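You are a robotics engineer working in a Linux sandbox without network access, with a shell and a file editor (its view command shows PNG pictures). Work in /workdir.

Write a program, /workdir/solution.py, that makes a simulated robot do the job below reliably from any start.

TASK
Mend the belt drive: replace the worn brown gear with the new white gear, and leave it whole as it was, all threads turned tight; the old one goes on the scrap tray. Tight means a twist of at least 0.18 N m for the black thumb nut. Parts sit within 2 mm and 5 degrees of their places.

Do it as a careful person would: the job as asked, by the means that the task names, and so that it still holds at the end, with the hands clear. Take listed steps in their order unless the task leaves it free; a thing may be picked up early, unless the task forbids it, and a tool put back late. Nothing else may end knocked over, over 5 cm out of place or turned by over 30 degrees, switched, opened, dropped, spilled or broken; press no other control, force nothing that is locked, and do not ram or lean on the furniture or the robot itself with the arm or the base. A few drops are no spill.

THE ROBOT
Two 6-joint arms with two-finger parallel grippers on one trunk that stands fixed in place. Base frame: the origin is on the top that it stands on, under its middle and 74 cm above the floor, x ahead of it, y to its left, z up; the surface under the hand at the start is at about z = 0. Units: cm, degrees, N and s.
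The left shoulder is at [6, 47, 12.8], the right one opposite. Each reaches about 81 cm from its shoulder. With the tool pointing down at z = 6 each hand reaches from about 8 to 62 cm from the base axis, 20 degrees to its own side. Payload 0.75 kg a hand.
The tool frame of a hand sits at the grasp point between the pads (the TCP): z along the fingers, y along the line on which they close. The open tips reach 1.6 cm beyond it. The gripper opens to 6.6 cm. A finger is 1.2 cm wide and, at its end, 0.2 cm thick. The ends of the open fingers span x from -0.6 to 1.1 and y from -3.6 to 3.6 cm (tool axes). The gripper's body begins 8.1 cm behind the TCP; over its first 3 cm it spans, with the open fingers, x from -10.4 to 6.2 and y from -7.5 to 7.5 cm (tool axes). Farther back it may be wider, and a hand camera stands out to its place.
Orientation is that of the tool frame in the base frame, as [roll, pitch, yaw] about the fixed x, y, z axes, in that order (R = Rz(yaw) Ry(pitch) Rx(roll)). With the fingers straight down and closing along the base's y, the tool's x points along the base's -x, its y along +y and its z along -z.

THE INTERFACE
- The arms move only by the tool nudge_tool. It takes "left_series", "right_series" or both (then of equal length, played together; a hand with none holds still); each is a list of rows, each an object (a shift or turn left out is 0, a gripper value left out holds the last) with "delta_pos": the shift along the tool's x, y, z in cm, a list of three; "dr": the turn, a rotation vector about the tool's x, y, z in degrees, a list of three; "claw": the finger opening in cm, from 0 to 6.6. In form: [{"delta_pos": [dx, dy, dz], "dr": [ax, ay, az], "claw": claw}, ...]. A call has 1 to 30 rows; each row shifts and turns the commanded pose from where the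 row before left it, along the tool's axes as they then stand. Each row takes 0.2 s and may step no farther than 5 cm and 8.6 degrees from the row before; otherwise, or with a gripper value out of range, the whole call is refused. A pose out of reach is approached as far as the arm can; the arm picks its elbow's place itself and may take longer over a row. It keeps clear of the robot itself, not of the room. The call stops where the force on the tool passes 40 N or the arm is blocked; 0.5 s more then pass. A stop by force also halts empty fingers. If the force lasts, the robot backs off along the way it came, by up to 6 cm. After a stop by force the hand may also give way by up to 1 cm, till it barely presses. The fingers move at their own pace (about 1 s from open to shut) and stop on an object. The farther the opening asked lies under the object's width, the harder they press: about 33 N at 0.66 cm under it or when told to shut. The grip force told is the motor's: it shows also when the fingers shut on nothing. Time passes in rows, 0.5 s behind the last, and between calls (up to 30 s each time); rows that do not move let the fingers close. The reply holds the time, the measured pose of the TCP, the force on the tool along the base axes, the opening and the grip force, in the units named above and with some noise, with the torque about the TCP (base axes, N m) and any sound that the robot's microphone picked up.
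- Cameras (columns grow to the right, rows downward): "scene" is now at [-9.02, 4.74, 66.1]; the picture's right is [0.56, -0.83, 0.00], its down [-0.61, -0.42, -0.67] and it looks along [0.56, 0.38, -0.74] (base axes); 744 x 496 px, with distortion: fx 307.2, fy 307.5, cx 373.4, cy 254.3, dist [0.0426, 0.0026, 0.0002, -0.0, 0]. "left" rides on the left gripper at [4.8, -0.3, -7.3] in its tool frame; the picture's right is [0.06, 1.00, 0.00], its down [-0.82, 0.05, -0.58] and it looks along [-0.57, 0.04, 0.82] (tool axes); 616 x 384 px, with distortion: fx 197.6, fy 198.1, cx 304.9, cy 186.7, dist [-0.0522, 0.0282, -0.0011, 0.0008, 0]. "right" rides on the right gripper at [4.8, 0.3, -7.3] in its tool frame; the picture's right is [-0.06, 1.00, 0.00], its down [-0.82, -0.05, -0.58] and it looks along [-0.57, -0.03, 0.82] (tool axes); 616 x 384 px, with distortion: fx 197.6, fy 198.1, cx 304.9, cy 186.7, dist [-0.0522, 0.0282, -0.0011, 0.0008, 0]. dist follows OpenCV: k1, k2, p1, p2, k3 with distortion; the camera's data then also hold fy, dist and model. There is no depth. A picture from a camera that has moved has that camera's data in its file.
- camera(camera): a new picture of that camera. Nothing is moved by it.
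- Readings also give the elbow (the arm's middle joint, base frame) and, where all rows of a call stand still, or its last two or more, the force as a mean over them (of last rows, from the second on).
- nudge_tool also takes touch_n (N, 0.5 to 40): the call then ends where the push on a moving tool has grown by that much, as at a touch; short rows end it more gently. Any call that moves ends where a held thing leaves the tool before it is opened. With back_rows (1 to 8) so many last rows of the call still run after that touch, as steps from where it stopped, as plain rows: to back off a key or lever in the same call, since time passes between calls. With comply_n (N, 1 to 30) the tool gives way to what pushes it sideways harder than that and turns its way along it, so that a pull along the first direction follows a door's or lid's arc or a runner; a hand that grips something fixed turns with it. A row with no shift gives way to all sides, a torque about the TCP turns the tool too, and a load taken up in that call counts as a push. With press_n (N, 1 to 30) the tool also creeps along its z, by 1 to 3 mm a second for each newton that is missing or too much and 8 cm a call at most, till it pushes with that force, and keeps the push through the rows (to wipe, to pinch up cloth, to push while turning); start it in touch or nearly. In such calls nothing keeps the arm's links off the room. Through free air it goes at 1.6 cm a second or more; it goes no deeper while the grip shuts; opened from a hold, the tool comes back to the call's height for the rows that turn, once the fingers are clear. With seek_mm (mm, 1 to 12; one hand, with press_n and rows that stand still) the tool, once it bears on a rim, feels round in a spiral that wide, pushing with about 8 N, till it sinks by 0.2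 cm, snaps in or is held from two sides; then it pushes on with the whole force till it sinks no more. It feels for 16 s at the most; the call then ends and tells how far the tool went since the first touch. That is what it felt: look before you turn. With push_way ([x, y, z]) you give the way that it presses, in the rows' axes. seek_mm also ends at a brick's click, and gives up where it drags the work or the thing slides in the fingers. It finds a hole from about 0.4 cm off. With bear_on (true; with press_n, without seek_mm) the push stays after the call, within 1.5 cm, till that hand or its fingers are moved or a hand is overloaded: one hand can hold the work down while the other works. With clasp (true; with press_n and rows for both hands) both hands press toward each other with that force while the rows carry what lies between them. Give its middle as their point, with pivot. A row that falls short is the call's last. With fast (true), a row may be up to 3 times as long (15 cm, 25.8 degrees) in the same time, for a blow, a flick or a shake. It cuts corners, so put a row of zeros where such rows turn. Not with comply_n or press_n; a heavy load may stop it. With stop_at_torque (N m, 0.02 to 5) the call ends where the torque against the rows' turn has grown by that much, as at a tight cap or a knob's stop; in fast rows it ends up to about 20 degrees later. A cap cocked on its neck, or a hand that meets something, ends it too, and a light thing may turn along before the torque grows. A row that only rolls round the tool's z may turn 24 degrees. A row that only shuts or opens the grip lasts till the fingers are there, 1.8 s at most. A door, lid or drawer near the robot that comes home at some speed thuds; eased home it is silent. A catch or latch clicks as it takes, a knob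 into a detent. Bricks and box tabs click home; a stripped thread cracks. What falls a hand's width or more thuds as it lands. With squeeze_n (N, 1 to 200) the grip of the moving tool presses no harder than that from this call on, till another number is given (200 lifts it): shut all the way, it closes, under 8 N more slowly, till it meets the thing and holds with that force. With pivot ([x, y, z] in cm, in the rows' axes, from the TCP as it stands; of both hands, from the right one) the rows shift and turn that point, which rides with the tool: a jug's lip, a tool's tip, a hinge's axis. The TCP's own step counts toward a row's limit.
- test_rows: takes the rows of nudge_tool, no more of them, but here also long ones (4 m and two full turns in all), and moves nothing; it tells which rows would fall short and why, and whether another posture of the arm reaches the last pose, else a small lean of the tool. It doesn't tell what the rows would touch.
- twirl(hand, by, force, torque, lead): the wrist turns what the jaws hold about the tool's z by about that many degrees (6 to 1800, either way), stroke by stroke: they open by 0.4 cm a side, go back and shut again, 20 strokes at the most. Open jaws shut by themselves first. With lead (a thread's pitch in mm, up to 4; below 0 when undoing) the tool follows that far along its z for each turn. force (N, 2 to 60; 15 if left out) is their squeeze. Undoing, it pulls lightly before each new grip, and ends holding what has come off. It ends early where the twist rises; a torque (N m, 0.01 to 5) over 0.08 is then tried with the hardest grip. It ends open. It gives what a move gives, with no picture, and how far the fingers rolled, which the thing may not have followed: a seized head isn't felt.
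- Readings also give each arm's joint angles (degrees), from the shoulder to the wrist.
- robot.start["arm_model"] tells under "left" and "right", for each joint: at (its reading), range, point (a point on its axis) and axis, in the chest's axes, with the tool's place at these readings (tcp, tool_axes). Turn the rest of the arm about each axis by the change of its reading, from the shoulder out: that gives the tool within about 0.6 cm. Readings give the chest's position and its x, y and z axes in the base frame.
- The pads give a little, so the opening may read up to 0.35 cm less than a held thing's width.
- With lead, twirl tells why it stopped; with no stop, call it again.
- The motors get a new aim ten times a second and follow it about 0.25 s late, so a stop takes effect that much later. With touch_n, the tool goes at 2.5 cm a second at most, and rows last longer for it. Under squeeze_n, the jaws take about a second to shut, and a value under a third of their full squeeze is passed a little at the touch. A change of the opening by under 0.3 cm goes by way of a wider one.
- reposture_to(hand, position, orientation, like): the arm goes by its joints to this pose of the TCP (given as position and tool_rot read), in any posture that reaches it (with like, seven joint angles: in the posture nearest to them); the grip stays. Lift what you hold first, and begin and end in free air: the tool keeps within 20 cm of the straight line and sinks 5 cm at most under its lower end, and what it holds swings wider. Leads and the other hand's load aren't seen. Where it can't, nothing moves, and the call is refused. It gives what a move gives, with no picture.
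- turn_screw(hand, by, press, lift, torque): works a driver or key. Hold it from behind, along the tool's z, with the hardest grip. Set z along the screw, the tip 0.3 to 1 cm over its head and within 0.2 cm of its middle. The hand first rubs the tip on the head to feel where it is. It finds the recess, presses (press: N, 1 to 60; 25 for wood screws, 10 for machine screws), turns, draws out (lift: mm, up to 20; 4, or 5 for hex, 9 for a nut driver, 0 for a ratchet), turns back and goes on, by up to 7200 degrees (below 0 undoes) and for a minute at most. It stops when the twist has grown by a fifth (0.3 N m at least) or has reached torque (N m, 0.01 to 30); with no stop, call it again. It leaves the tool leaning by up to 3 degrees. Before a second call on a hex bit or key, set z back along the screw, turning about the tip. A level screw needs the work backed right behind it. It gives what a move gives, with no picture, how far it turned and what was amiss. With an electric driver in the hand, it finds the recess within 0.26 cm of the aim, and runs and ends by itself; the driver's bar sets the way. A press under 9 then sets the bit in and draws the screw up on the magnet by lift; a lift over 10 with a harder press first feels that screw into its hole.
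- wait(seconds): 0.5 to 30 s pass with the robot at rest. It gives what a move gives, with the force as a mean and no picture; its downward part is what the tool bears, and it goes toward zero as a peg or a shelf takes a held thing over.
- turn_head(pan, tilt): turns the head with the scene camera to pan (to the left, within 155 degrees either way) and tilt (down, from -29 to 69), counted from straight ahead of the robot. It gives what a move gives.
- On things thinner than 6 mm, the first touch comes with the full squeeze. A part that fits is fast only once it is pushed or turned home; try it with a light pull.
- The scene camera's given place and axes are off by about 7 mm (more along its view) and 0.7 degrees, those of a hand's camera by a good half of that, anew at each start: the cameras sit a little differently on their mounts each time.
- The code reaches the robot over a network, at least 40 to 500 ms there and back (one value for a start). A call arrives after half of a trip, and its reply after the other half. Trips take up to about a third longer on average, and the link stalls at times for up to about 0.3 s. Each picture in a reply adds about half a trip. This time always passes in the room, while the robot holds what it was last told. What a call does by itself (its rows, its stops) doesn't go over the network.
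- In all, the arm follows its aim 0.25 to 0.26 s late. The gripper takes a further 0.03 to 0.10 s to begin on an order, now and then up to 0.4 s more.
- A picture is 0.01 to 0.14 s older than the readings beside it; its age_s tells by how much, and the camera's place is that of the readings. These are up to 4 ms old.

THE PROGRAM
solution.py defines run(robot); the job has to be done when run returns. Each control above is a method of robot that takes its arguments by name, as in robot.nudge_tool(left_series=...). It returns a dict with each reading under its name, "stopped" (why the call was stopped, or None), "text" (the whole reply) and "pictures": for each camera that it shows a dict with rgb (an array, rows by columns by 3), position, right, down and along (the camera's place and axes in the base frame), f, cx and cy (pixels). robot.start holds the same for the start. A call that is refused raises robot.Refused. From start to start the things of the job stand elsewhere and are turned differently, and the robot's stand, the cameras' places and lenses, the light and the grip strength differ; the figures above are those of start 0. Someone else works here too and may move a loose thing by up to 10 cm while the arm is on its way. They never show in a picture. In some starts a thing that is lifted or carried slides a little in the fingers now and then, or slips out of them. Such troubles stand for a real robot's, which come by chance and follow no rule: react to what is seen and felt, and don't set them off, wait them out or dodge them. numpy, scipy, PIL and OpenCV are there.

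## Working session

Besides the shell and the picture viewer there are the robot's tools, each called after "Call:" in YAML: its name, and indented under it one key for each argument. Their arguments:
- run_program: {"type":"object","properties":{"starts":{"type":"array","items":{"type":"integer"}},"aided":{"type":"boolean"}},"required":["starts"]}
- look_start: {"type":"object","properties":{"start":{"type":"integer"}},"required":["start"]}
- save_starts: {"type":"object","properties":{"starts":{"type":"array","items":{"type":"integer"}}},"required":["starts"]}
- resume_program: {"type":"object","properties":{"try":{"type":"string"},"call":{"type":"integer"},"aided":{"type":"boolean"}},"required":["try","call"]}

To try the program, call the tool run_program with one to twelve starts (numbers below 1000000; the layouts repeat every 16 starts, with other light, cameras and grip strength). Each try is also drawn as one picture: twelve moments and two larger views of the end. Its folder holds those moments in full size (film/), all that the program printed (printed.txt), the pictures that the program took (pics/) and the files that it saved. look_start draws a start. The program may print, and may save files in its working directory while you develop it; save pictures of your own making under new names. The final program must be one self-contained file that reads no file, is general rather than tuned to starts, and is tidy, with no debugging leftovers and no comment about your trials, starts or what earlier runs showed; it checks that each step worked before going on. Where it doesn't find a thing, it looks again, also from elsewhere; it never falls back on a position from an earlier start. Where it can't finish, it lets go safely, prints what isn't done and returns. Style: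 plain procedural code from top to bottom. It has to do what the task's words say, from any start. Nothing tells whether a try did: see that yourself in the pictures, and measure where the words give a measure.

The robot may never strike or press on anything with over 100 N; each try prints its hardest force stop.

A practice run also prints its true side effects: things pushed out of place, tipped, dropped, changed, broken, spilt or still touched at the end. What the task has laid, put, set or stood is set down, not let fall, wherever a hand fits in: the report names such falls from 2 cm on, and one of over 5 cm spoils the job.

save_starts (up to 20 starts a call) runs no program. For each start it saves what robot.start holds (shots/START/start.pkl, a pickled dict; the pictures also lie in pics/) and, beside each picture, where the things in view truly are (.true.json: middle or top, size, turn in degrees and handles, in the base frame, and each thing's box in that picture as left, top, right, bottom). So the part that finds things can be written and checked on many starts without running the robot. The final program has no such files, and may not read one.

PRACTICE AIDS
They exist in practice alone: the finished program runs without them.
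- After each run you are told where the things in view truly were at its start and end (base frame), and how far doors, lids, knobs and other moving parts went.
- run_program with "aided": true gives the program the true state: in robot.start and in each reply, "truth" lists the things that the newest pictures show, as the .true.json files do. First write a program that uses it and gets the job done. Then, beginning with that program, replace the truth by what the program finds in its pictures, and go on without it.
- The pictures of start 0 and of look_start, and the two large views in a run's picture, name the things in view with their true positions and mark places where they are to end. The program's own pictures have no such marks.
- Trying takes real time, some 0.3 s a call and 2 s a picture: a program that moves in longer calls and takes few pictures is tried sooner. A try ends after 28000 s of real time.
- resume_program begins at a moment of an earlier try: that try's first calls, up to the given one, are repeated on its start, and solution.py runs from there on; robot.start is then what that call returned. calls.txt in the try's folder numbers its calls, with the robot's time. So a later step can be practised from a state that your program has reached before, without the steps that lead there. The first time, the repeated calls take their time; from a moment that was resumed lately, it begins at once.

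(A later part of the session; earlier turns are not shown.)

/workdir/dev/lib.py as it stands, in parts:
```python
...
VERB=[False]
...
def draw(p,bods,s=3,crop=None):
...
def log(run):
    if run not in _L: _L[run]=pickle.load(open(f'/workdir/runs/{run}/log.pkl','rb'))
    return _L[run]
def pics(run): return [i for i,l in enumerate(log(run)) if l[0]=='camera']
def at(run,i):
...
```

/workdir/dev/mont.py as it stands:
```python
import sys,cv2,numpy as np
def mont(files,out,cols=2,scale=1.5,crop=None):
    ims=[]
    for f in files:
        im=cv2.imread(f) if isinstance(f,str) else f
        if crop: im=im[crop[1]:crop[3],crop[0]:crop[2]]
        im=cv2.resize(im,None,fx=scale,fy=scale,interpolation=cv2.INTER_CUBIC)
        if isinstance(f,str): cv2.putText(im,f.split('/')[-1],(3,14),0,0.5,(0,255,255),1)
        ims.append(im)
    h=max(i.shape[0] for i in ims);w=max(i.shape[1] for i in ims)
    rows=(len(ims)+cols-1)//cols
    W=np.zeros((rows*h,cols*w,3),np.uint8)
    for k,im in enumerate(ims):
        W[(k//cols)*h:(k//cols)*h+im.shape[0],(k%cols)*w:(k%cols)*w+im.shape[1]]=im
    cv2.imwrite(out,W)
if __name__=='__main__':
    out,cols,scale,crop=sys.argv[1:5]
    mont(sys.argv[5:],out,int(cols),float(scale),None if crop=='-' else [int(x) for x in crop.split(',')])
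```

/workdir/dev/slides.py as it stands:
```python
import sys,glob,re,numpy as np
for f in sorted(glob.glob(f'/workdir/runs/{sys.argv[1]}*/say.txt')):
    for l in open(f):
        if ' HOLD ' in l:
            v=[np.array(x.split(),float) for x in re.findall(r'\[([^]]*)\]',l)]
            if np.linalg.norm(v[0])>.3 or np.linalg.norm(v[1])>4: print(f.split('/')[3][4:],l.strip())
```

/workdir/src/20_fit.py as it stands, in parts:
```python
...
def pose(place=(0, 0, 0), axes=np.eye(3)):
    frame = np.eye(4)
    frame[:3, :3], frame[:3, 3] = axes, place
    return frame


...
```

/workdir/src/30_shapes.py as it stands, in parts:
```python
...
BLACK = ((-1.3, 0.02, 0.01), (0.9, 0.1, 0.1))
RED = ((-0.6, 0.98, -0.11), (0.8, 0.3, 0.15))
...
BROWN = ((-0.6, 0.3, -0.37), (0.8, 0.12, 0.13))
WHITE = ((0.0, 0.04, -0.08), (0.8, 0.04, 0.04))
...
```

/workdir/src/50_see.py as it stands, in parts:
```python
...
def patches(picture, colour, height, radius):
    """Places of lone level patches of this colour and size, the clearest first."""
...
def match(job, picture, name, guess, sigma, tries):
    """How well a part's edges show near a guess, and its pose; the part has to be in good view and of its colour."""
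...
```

```bash
cd /workdir && grep -v -E 'settle|offsets' runs/015_start49/say.txt | sed -n 1,75p | cut -c1-150; python3 - <<'E'
import sys; sys.path.insert(0,'dev')
from lib import *
print(pics('015_start49')[:25])
print([ (t['name'],t.get('centre')) for t in log('015_start49')[0][2]['truth']])
E
```

```text
0 ===== find_drive drive 0.0
2 spot_drive 0.61
6 mount 0.9 [ 0.23 -0.12 -0.37] [-0.1 -0.2 -0. ]
8 spot_drive 0.79
8 sight 0.61 [-1.21 -0.38  0.03] [0.7 2.4 1.6]
10 sight 0.63 [ 0.03  0.04 -0.02] [ 0.2  0.  -0. ]
12 sight 0.59 [-0.19 -0.06 -0.03] [0.1 0.1 0.1]
14 sight 0.59 [-0.02 -0.03 -0.04] [-0.1  0.1  0.1]
16 sight 0.62 [ 0.01 -0.   -0.05] [0.1 0.2 0.1]
18 sight 0.62 [ 0.03  0.04 -0.01] [-0.3 -0.1 -0. ]
18 ===== find_part tray 28.9
23 match tray 0.25 1.0 [40.52 -0.27 -0.05] [-0.23 -0.02 -0.05] [0.1 0.  5.1]
23 match tray 0.68 1.0 [40.84 -0.33 -0.32] [ 0.09 -0.08 -0.32] [ 0.7  1.  11.8]
23 match tray 0.78 1.0 [40.51 -0.27 -0.18] [-0.24 -0.02 -0.18] [ 0.8 -0.1 -2.7]
23 match tray 0.78 1.0 [40.51 -0.27 -0.18] [-0.24 -0.02 -0.18] [  0.8  -0.  -17.6]
23 SPOT tray 0.78
23 ===== find_part white gear 36.5
28 match white gear 0.29 0.73 [64.27 17.25 -0.11] [-0.48  1.   -0.11] [ 0.  -0.3 -0. ]
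28 SPOT white gear 0.29
31 match white gear 0.44 0.85 [65.73  6.96  0.01] [ 0.48 -0.04  0.01] [ 0.1  0.  -0. ]
31 match white gear 0.43 0.89 [69.74 12.71  0.06] [-0.01 -0.54  0.06] [ 0.2 -0.1  0. ]
31 match white gear 0.27 0.87 [48.14 18.82 -0.  ] [ 0.14  0.07 -0.  ] [ 0.2  0.3 -0. ]
31 match white gear 0.3 0.96 [50.79 27.77  0.  ] [0.04 0.27 0.  ] [-0.1 -0.1  0. ]
31 SPOT white gear 0.44
34 match white gear 0.27 0.9 [52.56 31.87  0.  ] [ 0.31 -0.13  0.  ] [-0.1 -0.2  0. ]
34 SPOT white gear 0.27
38 SPOT white gear 0.25
41 match white gear 0.36 0.96 [63.52 49.19  0.04] [ 0.02 -0.06  0.04] [-0.7  0.5  0. ]
41 SPOT white gear 0.36
44 match white gear 0.36 0.86 [60.21 50.56  0.11] [0.46 0.31 0.11] [ 0.2 -0.   0. ]
44 match white gear 0.31 0.72 [53.34 28.19  0.04] [0.59 0.19 0.04] [-0.4  0.5  0. ]
44 SPOT white gear 0.36
47 SPOT white gear 0
51 match white gear 0.31 0.95 [47.68 13.61 -0.05] [-0.07 -0.39 -0.05] [ 0.4 -0.  -0. ]
51 SPOT white gear 0.31
51 SETBACK white gear it is nowhere to be seen
51 ===== find_part white gear 82.6
56 match white gear 0.29 0.74 [64.37 17.42 -0.09] [-0.63  1.17 -0.09] [ 0.1 -0.4  0. ]
56 match white gear 0.85 0.86 [24.97 39.96  0.11] [-0.03 -0.04  0.11] [-0.1 -0.1  0. ]
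56 SPOT white gear 0.85
56 ===== lay_aside first nut 90.5
58 roomiest first nut 0.44 roll 18.97 lean 0.0
62 sight 0.61 [ 0.01 -0.01  0.01] [-0.2 -0.  -0.1]
62 match first nut 0.72 0.98 [38.73 35.57  9.32] [-0.    0.03  0.02] [ 0.1 -1.2  0. ]
62 match first nut 0.72 0.98 [38.73 35.57  9.32] [-0.    0.03  0.02] [ 0.1 -1.2  0. ]
62 match first nut 0.71 0.98 [38.71 35.56  9.41] [-0.03  0.03 -0.49] [ 0.1 -1.2  0. ]
67 match first nut 0.78 0.99 [38.78 35.54  9.33] [0.04 0.01 0.01] [ 0.   1.4 -0. ]
67 match first nut 0.78 0.99 [38.78 35.54  9.33] [0.04 0.01 0.03] [ 0.   1.4 -0. ]
67 match first nut 0.74 0.99 [38.85 35.55  9.44] [ 0.11  0.02 -0.46] [0.1 0.6 0. ]
69 grip 108.8 [-0.06  8.82 11.36] [ 0.1 -0.1] q6 -161.6 F [-3.7, 0.5, -0.2] [-0.12, -0.32, 0.04] w 2.43 32.9
70 rolled 112.5 [-0.04  8.86 11.43] [-0.   0.1] q6 158.3 F [-5.1, 3.0, 1.2] [-0.13, -0.23, -0.04] w 2.43 32.8
71 pull 113.6 [-0.04  8.87 11.46] [-0.   0.1] q6 158.4 F [-2.9, 0.6, -15.1] [0.03, -0.56, -0.01] w 2.43 33.3
72 released 115.1 [-0.09  8.89 11.46] [-0.2  0.1] q6 158.4 F [-4.1, 1.3, -2.5] [-0.21, -0.28, 0.05] w 3.74 0.1
74 match first nut 0.78 0.98 [38.76 35.57  9.4 ] [0.03 0.03 0.07] [-0.1  1.3  0. ]
74 match first nut 0.78 0.98 [38.76 35.57  9.4 ] [0.03 0.03 0.1 ] [-0.2  1.3  0. ]
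74 match first nut 0.78 0.98 [38.78 35.57  9.43] [ 0.05  0.03 -0.47] [-0.1  1.2 -0. ]
80 grip 126.7 [-0.08  8.8  11.37] [-0.3  0.1] q6 -161.1 F [3.8, -1.2, -0.6] [-0.26, -0.08, -0.03] w 2.4 32.9
81 rolled 130.4 [-0.07  8.86 11.43] [-0.3  0.1] q6 158.5 F [-1.7, 1.1, 0.1] [-0.21, -0.31, -0.02] w 2.4 32.5
82 pull 131.5 [-0.07  8.86 11.44] [-0.3  0.2] q6 158.7 F [6.1, -2.1, -9.6] [0.03, -0.35, -0.08] w 2.4 32.7
83 released 133.0 [-0.11  8.96 11.46] [-0.6  0.3] q6 158.9 F [4.4, -1.9, -0.6] [-0.1, -0.08, 0.02] w 3.81 0.1
85 match first nut 0.8 0.99 [38.77 35.55  9.53] [0.03 0.02 0.13] [-0.1  1.3 -0. ]
85 match first nut 0.79 0.99 [38.76 35.55  9.52] [0.03 0.02 0.22] [-0.1  1.3 -0. ]
85 match first nut 0.8 0.99 [38.78 35.56  9.55] [ 0.04  0.02 -0.35] [-0.1  1.2  0. ]
89 grip 142.5 [ 0.02  8.81 11.53] [0.  0.3] q6 -161.0 F [3.0, 1.3, -0.1] [-0.05, 0.16, 0.03] w 2.43 32.4
90 rolled 146.1 [ 0.01  8.82 11.59] [0.1 0.3] q6 158.2 F [2.6, 0.6, 3.7] [-0.04, 0.1, -0.06] w 2.43 33.1
91 pull 147.2 [ 0.    8.82 11.61] [0.  0.2] q6 158.8 F [-1.8, 0.9, -12.5] [-0.24, -0.38, -0.03] w 2.43 32.8
92 released 148.7 [ 0.    8.75 11.62] [0.1 0.1] q6 158.8 F [8.1, -2.3, 3.2] [0.24, 0.31, -0.05] w 3.73 0.0
94 match first nut 0.79 0.98 [38.76 35.59  9.57] [0.03 0.05 0.04] [0.3 1.6 0. ]
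94 match first nut 0.79 0.98 [38.76 35.59  9.56] [0.02 0.05 0.26] [ 0.4  1.7 -0. ]
94 match first nut 0.79 0.98 [38.78 35.59  9.59] [ 0.04  0.05 -0.31] [ 0.4  1.5 -0. ]
96 grip 155.8 [ 0.05  8.83 11.58] [ 0.2 -0. ] q6 -161.8 F [0.2, -0.4, 0.0] [0.15, 0.04, 0.02] w 2.45 33.5
97 rolled 159.6 [ 0.02  8.78 11.65] [0.2 0. ] q6 157.8 F [0.8, -0.3, 3.1] [0.1, 0.03, -0.02] w 2.45 32.7
98 pull 160.6 [ 0.01  8.79 11.69] [0.2 0. ] q6 158.0 F [-3.9, 1.9, -21.2] [-0.09, -0.62, -0.07] w 2.45 33.0
99 released 162.1 [-0.05  8.84 11.69] [-0.1  0.2] q6 158.2 F [1.2, -0.3, 0.4] [-0.03, 0.15, 0.02] w 3.74 0.1
101 match first nut 0.77 0.98 [38.74 35.55  9.65] [0.   0.02 0.08] [-0.4  1.3 -0. ]
[2, 6, 8, 10, 12, 14, 16, 18, 20, 23, 25, 28, 31, 34, 38, 41, 44, 47, 51, 53, 56, 57, 62, 67, 74]
[('white gear', [25.7, 40.2, 1.5]), ('blue gear', [39.5, 23.5, 7.5]), ('gear cover', [39.5, 27.0, 10.1]), ('black thumb nut', [39.5, 35.8, 10.0]), ('black thumb nut', [39.5, 18.2, 10.0]), ('worn brown gear', [39.5, 27.8, 6.9]), ('scrap tray', None), ('drive leaflet', [59.7, 30.7, 13.3]), ('green sensor', [36.5, -19.5, 2.8]), ('blue pusher', [15.0, -24.0, 2.5]), ('sensor stand', [36.5, -19.5, 0.9]), ('feeder leaflet', [67.4, -54.0, 13.3])]
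```

```bash
cd /workdir && python3 - <<'E'
import sys; sys.path.insert(0,'dev')
from lib import *
r='015_start49'
ims=[]
for i in (2,25,28,34,38,56):
    job,p=at(r,i)
    ims.append(cv2.resize(draw(p,[],1),(616,384)))
mont(ims,'/tmp/a.png',2,1)
E
```

```text
(no output)
```

View /tmp/a.png

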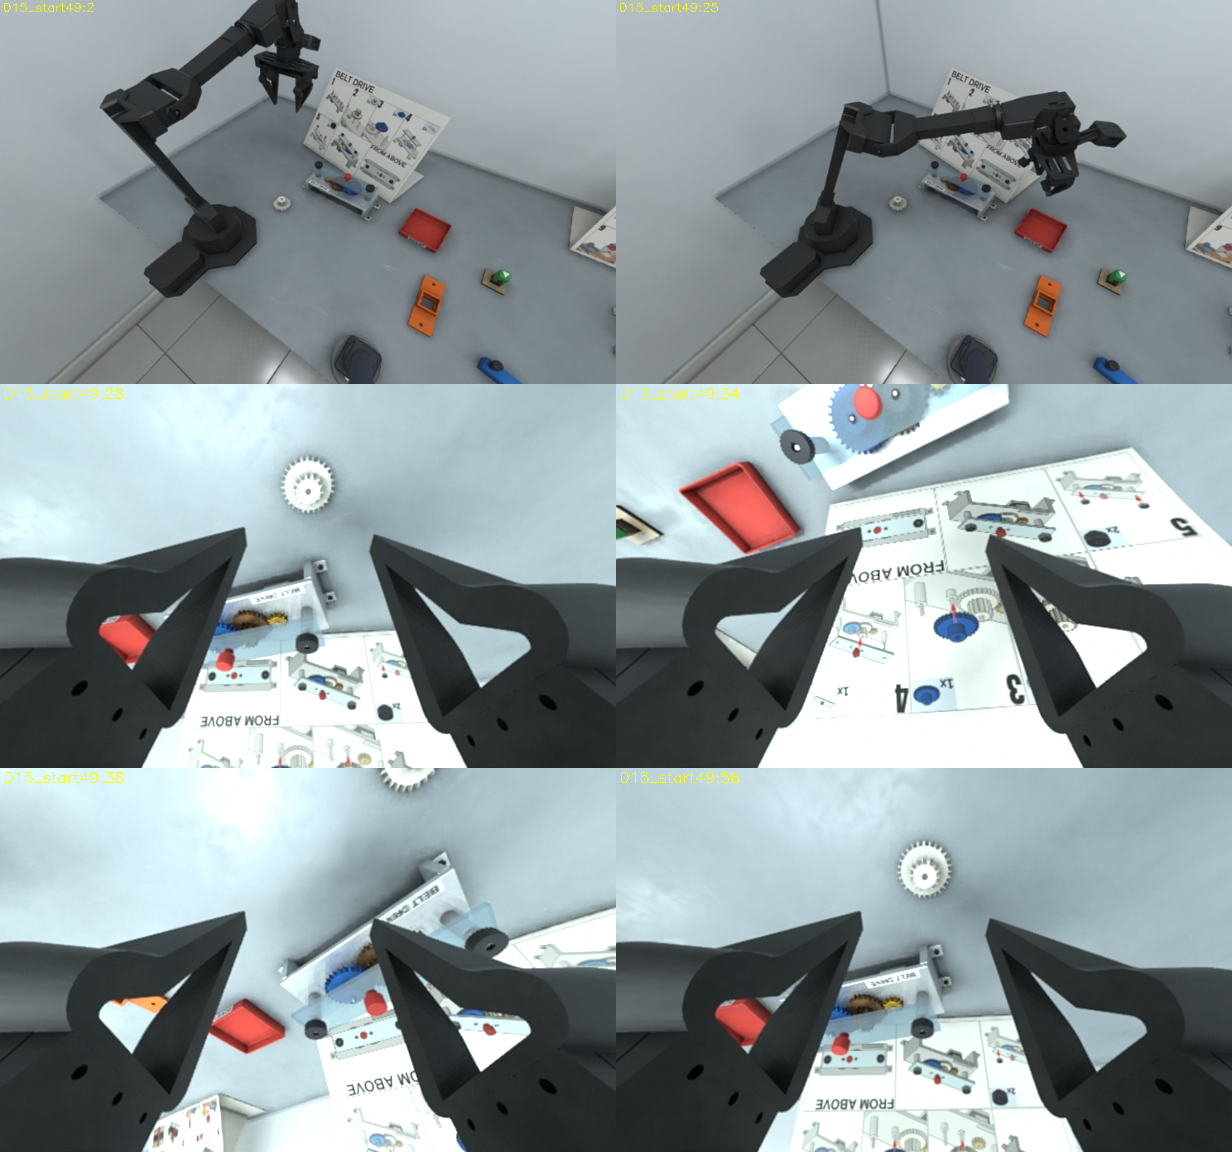

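```bash
cd /workdir && python3 - <<'E'
import sys; sys.path.insert(0,'dev')
from lib import *
r='015_start49'
ims=[]
for i in (28,56):
    job,p=at(r,i)
    print(job.table_colour)
    print(i, patches(p,WHITE,1.0,2.6)[:,:2].tolist())
    al=np.exp(-0.5 * (((p["colours"] - WHITE[0]) / WHITE[1]) ** 4).sum(-1))
    ims.append(cv2.cvtColor((al*255).astype(np.uint8),cv2.COLOR_GRAY2BGR))
    VERB[0]=True
    match(job,p,'white gear',pose((25,40,0)),(0.4,0.4,0.1,0.5,0.5,5),3)
mont(ims,'/tmp/a.png',2,1)
E
```

```text
{'scene': array([4.8 , 4.87, 4.91], dtype=float32), 'left': array([5.14, 5.26, 5.3 ], dtype=float32)}
28 [[60.0, 28.0], [62.0, 4.0], [64.75, 16.25], [64.5, 34.5], [60.0, 44.75], [55.25, 20.0]]
match white gear 0.75 0.42 [24.97 39.96  0.19] [-0.03 -0.04  0.19] [-0.  -0.1  0. ]
{'scene': array([4.8 , 4.87, 4.91], dtype=float32), 'left': array([5.14, 5.26, 5.3 ], dtype=float32)}
56 [[62.25, 3.75], [65.0, 16.25], [52.75, 38.0], [25.0, 40.0], [64.0, 10.75], [55.75, 22.25], [60.25, 28.0], [64.75, 34.5], [54.25, 43.75], [60.0, 44.75]]
match white gear 0.85 0.86 [24.97 39.96  0.1 ] [-0.03 -0.04  0.1 ] [-0.1 -0.1  0. ]
```

View /tmp/a.png

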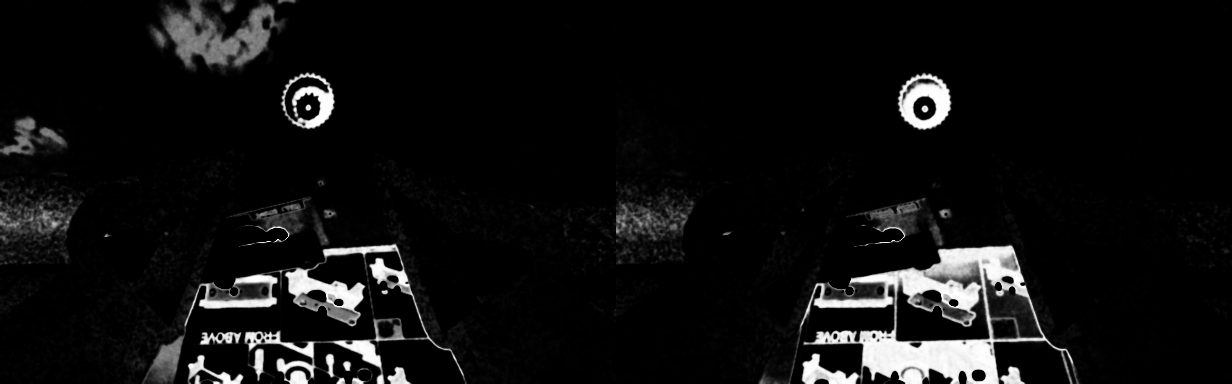

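```bash
cd /workdir && for d in runs/01[1-5]_*; do grep -h 'match white gear' $d/say.txt | awk -v d=$(basename $d) '$5>0.55{n++; if(m==""||$6<m){m=$6;i=$1}} END{if(n)print m,d,i,n}'; done | sort -n | head -14; echo; for p in 'brown gear' 'blue gear' 'first nut' 'second nut'; do echo $p; for d in runs/01[25]_*; do grep -h "match $p" $d/say.txt | awk -v d=$(basename $d) '$5>0.55{n++; if(m==""||$6<m){m=$6;i=$1}} END{if(n)print m,d,i,n}'; done | sort -n | head -3; done;  for p in 'cover' 'tray'; do echo $p; for d in runs/01[25]_*; do grep -h "match $p" $d/say.txt | awk -v d=$(basename $d) '$4>0.45{n++; if(m==""||$5<m){m=$5;i=$1}} END{if(n)print m,d,i,n}'; done | sort -n | head -3; done; cat dev/ed.py; ls shots | wc -l
```

```text
0.52 015_start49 334 15
0.86 014_start43 391 22
0.86 014_start45 365 21
0.87 011_start16 297 13
0.87 012_start19 297 15
0.87 015_start53 305 14
0.89 011_start9 325 12
0.89 014_start47 372 13
0.9 012_start21 290 15
0.9 015_start59 325 14
0.91 011_start2 306 12
0.91 011_start3 304 10
0.91 012_start28 288 14
0.91 013_start41 334 13

brown gear
0.52 012_start26 315 11
0.62 012_start19 256 8
0.69 012_start18 275 11
blue gear
0.64 012_start22 327 16
0.66 015_start60 335 22
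0.72 015_start54 318 15
first nut
0.52 015_start56 533 72
0.87 015_start61 48 71
0.9 015_start51 566 73
second nut
0.88 012_start25 391 70
0.89 015_start59 434 68
0.89 015_start60 421 69
cover
0.57 012_start18 396 24
0.6 015_start61 384 24
0.63 012_start19 388 20
tray
0.98 012_start17 618 7
0.98 012_start21 23 7
0.98 015_start61 582 7
def sub(f,a,b):
    f='/workdir/src/'+f;s=open(f).read(); assert a in s,(f,a); open(f,'w').write(s.replace(a,b))
def fun(f,name,new):
    "replace the top-level function name"
    import re
    f='/workdir/src/'+f;s=open(f).read();a=s.index('\ndef '+name+'(')+1;m=re.search(r'\n\n\n',s[a:]);b=a+m.start()+1 if m else len(s)
    new=new.strip('\n')
    open(f,'w').write(s[:a]+new+'\n'+s[b:] if new else s[:a-2]+s[b:])
16
```

```bash
cd /workdir && python3 dev/nuts.py 015 | cut -c1-170; python3 dev/slides.py 015 | cut -c1-170 | head -30
```

```text
start48  seat  11 end  21 n  7 T 0.16..0.34 | seat   7 end  23 n 10 T 0.17..0.33
start49  seat  13 end  27 n 11 T 0.16..0.38 | seat  10 end  24 n  8 T 0.19..0.34
start51  seat   9 end  23 n  8 T 0.13..0.33 | seat  71 end  83 n  7 T 0.16..0.34
start53  seat  15 end  27 n 14 T 0.20..0.35 | seat  21 end  42 n 17 T 0.08..0.36
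start54  seat  14 end  24 n  7 T 0.16..0.33 | seat  11 end  24 n 14 T 0.14..0.33
start56  seat   8 end  24 n  9 T 0.21..0.34 | seat  14 end  20 n  8 T 0.14..0.34
start57  seat  16 end  27 n 12 T 0.24..0.33 | seat  12 end  19 n  5 T 0.23..0.35
start59  seat   5 end  25 n 12 T 0.13..0.35 | seat   6 end  25 n 11 T 0.09..0.38
start60  seat   6 end  24 n 10 T 0.18..0.33 | seat  12 end  25 n  8 T 0.22..0.38
start61  seat   2 end  22 n 11 T 0.02..0.33 | seat  14 end  29 n  9 T 0.21..0.36
start62  seat  55 end  80 n 14 T 0.07..0.31 | seat  11 end  25 n 11 T 0.15..0.35
start63  seat  68 end  80 n  7 T 0.17..0.33 | seat  12 end  24 n  7 T 0.19..0.36
start48 287 HOLD brown gear 0.72 [ 0.01  0.   -0.63] [-0.  -0.2  0. ]
start48 406 HOLD cover 0.57 [-0.   -0.11 -0.54] [-2.8  0.8 -0.1]
start57 255 HOLD brown gear 0.63 [ 0.01 -0.   -0.63] [-0.6 -0.3 -0. ]
start59 450 HOLD second nut 0.58 [-0.04  0.06 -0.02] [3.6 3.8 0. ]
```

```bash
cd /workdir && cat dev/nuts.py; ls runs/015_start57; cat runs/015_start57/printed.txt | tail -20 | cut -c1-300
```

```text
import sys;sys.path.insert(0,'/workdir/dev')
from lib import *
import os,re
for d in sorted(sum((glob.glob(f'/workdir/runs/{a}*') for a in sys.argv[1:]),[])):
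    run=os.path.basename(d);L=log(run);lines=open(d+'/say.txt').read().split('\n')
    cy=[t for t in L[0][2]['truth'] if t['name']=='gear cover'][0]['centre'][1]
    def yaw(i,name):
        for t in L[i][2].get('truth') or []:
            if t['name']=='black thumb nut' and abs(t['centre'][1]-cy-PARTS[name].seat[1])<1 and t['centre'][2]>9: return t['yaw']
    cur=None;row=[]
    for l in lines:
        w=l.split()
        if ' slide_on ' in l and 'nut' in l: cur=dict(name=w[2]+' nut',i0=int(w[0]),tw=[],ti=[])
        if cur and ' twist ' in l: cur['tw'].append(float(re.findall(r'\[([^]]*)\]',l)[3].split(',')[2]));cur['ti'].append(int(w[0]))
        if cur and '=====' in l:
            if cur['tw']:
                P=[i for i in pics(run) if cur['i0']<i<=int(w[0]) and yaw(i,cur['name']) is not None]
                y0=yaw(P[0],cur['name']);yb=yaw([i for i in P if i<cur['ti'][0]][-1],cur['name']);ye=yaw(P[-1],cur['name'])
                row.append(f"seat {(y0-yb)%360:3.0f} end {(y0-ye)%360:3.0f} n {len(cur['tw']):2d} T {cur['tw'][0]:.2f}..{np.mean(cur['tw'][-2:]):.2f}")
            cur=None
    print(run[4:].ljust(8),' | '.join(row))
calls.txt
film
film.png
log.pkl
map_0089.png
map_0168.png
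map_0196.png
map_0226.png
pics
printed.txt
say.txt
solution.py
calls 585 pics 94 cpu 48
```

```bash
cd /workdir && grep -E 'twist|=====' runs/015_start57/say.txt | tail -22 | cut -c1-150; grep -E 'twist' runs/015_start62/say.txt | head -14 | cut -c1-150
```

```text
342 ===== mount cover 444.2
375 ===== mount second nut 483.9
467 twist 637.0 [ 0.04 -8.74 11.31] [0.2 0.1] q6 153.8 F [2.3, -3.5, 5.2] [0.25, 0.1, 0.24] w 2.46 33.6
468 twist 637.9 [ 0.04 -8.74 11.31] [0.3 0.1] q6 152.3 F [2.4, -4.1, 3.7] [0.2, 0.12, 0.25] w 2.45 32.9
469 twist 638.7 [ 0.04 -8.75 11.31] [0.3 0.1] q6 150.2 F [2.0, -3.1, 4.6] [0.27, 0.11, 0.28] w 2.45 32.8
470 twist 639.6 [ 0.04 -8.75 11.32] [0.2 0.1] q6 148.4 F [-3.1, 3.3, -0.2] [-0.23, -0.24, 0.3] w 2.45 33.0
471 twist 640.4 [ 0.05 -8.78 11.31] [0.2 0. ] q6 146.1 F [2.1, -3.8, 6.1] [0.2, 0.22, 0.26] w 2.45 32.8
472 twist 641.2 [ 0.04 -8.76 11.31] [0.3 0.1] q6 144.2 F [-2.6, 3.7, -0.8] [-0.3, -0.01, 0.27] w 2.41 33.1
473 twist 642.1 [ 0.04 -8.75 11.31] [0.3 0.1] q6 141.6 F [-2.4, 2.9, 0.1] [0.19, 0.17, 0.12] w 2.4 33.3
474 twist 643.0 [ 0.04 -8.78 11.31] [ 0.2 -0. ] q6 140.0 F [3.0, -2.7, 5.1] [0.18, 0.25, 0.24] w 2.39 33.2
475 twist 643.8 [ 0.04 -8.76 11.32] [0.2 0. ] q6 138.2 F [-3.9, 3.2, 0.4] [-0.25, -0.15, 0.3] w 2.39 33.1
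476 twist 644.8 [ 0.04 -8.77 11.31] [0.2 0. ] q6 136.4 F [-1.6, 1.9, 0.1] [-0.16, -0.22, 0.32] w 2.37 33.0
477 twist 645.6 [ 0.04 -8.76 11.31] [0.2 0. ] q6 134.4 F [1.1, -1.7, 1.4] [0.22, 0.14, 0.33] w 2.37 33.3
478 twist 646.5 [ 0.04 -8.76 11.31] [0.2 0.1] q6 132.5 F [1.3, -4.3, 4.7] [0.23, 0.14, 0.33] w 2.37 32.7
481 ===== mount first nut 649.2
568 twist 797.6 [ 0.03  8.82 11.27] [0.1 0. ] q6 153.5 F [4.5, -1.9, 2.0] [0.12, 0.36, 0.23] w 2.41 33.5
569 twist 798.4 [ 0.03  8.82 11.27] [0.1 0.1] q6 151.6 F [2.0, -1.4, 0.9] [0.1, 0.17, 0.27] w 2.41 33.3
570 twist 799.3 [ 0.05  8.82 11.28] [ 0.1 -0.1] q6 149.2 F [-1.9, 0.1, -0.4] [0.25, -0.15, 0.21] w 2.41 32.9
571 twist 800.1 [ 0.06  8.84 11.31] [ 0.2 -0. ] q6 148.3 F [0.4, 0.2, -0.1] [-0.18, -0.04, 0.33] w 2.41 32.8
572 twist 801.0 [ 0.06  8.84 11.31] [ 0.1 -0. ] q6 146.3 F [-0.1, 0.2, 0.1] [-0.17, 0.05, 0.37] w 2.41 33.0
575 ===== check_scrapped brown gear 803.7
580 ===== withdraw hand 812.7
514 twist 773.3 [ 0.03 -8.79 11.18] [ 0.2 -0.2] q6 159.4 F [1.2, -1.0, 0.1] [-0.02, -0.12, 0.07] w 2.43 32.8
515 twist 774.3 [ 0.03 -8.79 11.18] [ 0.2 -0.1] q6 157.5 F [1.2, -1.5, -0.3] [-0.01, -0.05, 0.06] w 2.43 33.1
516 twist 775.3 [ 0.02 -8.79 11.18] [ 0.1 -0.1] q6 155.5 F [6.3, -5.7, 0.1] [0.19, 0.12, 0.09] w 2.43 33.0
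517 twist 776.3 [ 0.02 -8.79 11.18] [ 0.2 -0.1] q6 153.8 F [2.4, -1.6, -0.3] [0.05, -0.09, 0.09] w 2.43 32.8
518 twist 777.3 [ 0.02 -8.79 11.18] [ 0.1 -0.1] q6 151.6 F [1.9, -2.1, -0.2] [0.03, -0.1, 0.12] w 2.43 33.2
519 twist 778.3 [ 0.02 -8.79 11.18] [ 0.1 -0.1] q6 150.0 F [1.5, -1.2, 0.0] [-0.04, -0.11, 0.15] w 2.43 33.4
520 twist 779.3 [ 0.02 -8.79 11.18] [ 0.2 -0.1] q6 147.9 F [1.4, -1.1, -0.7] [0.02, -0.09, 0.14] w 2.43 33.0
521 twist 780.3 [ 0.02 -8.79 11.18] [ 0.1 -0.2] q6 146.1 F [1.7, -0.9, -0.4] [0.03, -0.13, 0.2] w 2.43 33.5
522 twist 781.3 [ 0.02 -8.79 11.18] [ 0.1 -0.2] q6 144.3 F [1.7, -1.9, 1.0] [0.0, -0.16, 0.21] w 2.43 33.1
523 twist 782.3 [ 0.02 -8.79 11.18] [ 0.1 -0.2] q6 142.2 F [-2.1, 1.3, 0.2] [-0.01, -0.04, 0.28] w 2.43 32.3
524 twist 783.3 [ 0.03 -8.79 11.19] [ 0.1 -0.2] q6 140.4 F [1.2, -1.3, -0.5] [-0.03, -0.23, 0.24] w 2.43 32.8
525 twist 784.3 [ 0.02 -8.78 11.19] [ 0.  -0.3] q6 138.6 F [1.8, -2.2, -0.1] [-0.05, -0.15, 0.26] w 2.43 33.1
526 twist 785.3 [ 0.02 -8.78 11.19] [-0.  -0.3] q6 136.7 F [0.4, -2.1, 0.2] [0.01, -0.14, 0.29] w 2.43 33.1
527 twist 786.3 [ 0.03 -8.78 11.19] [-0.1 -0.3] q6 134.9 F [2.0, -1.6, -0.2] [-0.12, -0.28, 0.33] w 2.43 33.2
```

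```bash
cd /workdir && grep -E '^(315) ' runs/012_start26/say.txt | grep -v settle | cut -c1-140; grep -E '^(533) ' runs/015_start56/say.txt | grep -v settle| cut -c1-140;grep -E '^(396) ' runs/012_start18/say.txt | grep -v settle| cut -c1-140; grep -E '^(334) ' runs/015_start49/say.txt | grep -v settle| cut -c1-140; python3 - <<'E'
import sys; sys.path.insert(0,'dev')
from lib import *
ims=[]
for r,i,c in (('012_start26',315,BROWN),('015_start56',533,BLACK),('012_start18',396,RED),('015_start49',334,WHITE)):
    job,p=at(r,i)
    al=np.exp(-0.5 * (((p["colours"] - c[0]) / c[1]) ** 4).sum(-1))
    ims+= [draw(p,[],1)[:240,150:470],cv2.cvtColor((al*255).astype(np.uint8),cv2.COLOR_GRAY2BGR)[:240,150:470]]
mont(ims,'/tmp/a.png',4,1)
E
```

```text
315 match brown gear 0.67 0.52 [ 40.16 -11.86   4.08] [ 0.01 -0.02 -0.01] [-0.1  0.1 -0. ]
315 match brown gear 0.67 0.52 [ 40.16 -11.86   4.07] [ 0.01 -0.02 -0.01] [-0.1  0.  -0. ]
315 match brown gear 0.67 0.52 [ 40.16 -11.86   4.07] [ 0.01 -0.03  0.49] [-0.1  0.  -0. ]
315 match brown gear 0.28 0.47 [ 40.19 -11.84   3.16] [ 0.05 -0.01  0.08] [2.5 0.4 0. ]
315 match brown gear 0.28 0.47 [ 40.2  -11.88   3.09] [ 0.05 -0.04  0.51] [3.  1.1 0. ]
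315 HOLD brown gear 0.67 [ 0.01 -0.02 -0.01] [-0.1  0.1 -0. ]
533 match first nut 0.69 0.96 [30.21 37.9   0.06] [-0.04 -0.1   0.06] [-0.1 -0.2  0. ]
533 match first nut 0.56 0.52 [62.25 18.95  0.04] [-0.    0.2   0.04] [-0.5  0.8  0. ]
533 match first nut 0.29 0.76 [29.24 28.72 -0.06] [-0.26 -0.03 -0.06] [ 0.4 -0.1 -0. ]
533 match first nut 0.72 0.96 [30.2  37.91  0.19] [ 0.06 -0.    0.07] [-0.1 -0.2  0. ]
533 SPOT first nut 0.72
396 match cover 0.58 0.57 [11.06 17.94  1.56] [-0.01 -0.   -0.01] [ 0.3 -0.3 -0.1]
396 match cover 0.59 0.61 [11.06 17.93  1.56] [-0.01 -0.01 -0.01] [ 0.4 -0.4 -0.1]
396 match cover 0.59 0.61 [11.06 17.93  1.56] [-0.01 -0.01  0.49] [ 0.4 -0.4 -0.1]
396 match cover 0.37 0.63 [11.18 17.96  0.97] [0.1  0.01 0.4 ] [ 0.3  0.  -0.1]
396 match cover 0.34 0.38 [11.36 18.01  0.24] [0.29 0.07 0.17] [ 1.5 -6.  -0. ]
396 HOLD cover 0.58 [-0.01 -0.   -0.01] [ 0.3 -0.3 -0.1]
334 match white gear 0.26 0.81 [62.26  3.15  0.12] [ 0.01 -0.6   0.12] [0.1 0.1 0. ]
334 match white gear 0.3 0.74 [64.47 17.24 -0.11] [-0.53  0.74 -0.11] [ 0.  -0.3 -0. ]
334 match white gear 0.8 0.52 [24.91 39.92  0.12] [-0.34 -0.33  0.12] [-0.1 -0.1 -0. ]
334 match white gear 0.81 0.52 [24.9  39.92  0.18] [-0.07 -0.04  0.07] [-0.1 -0.1 -0. ]
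334 SPOT white gear 0.8
```

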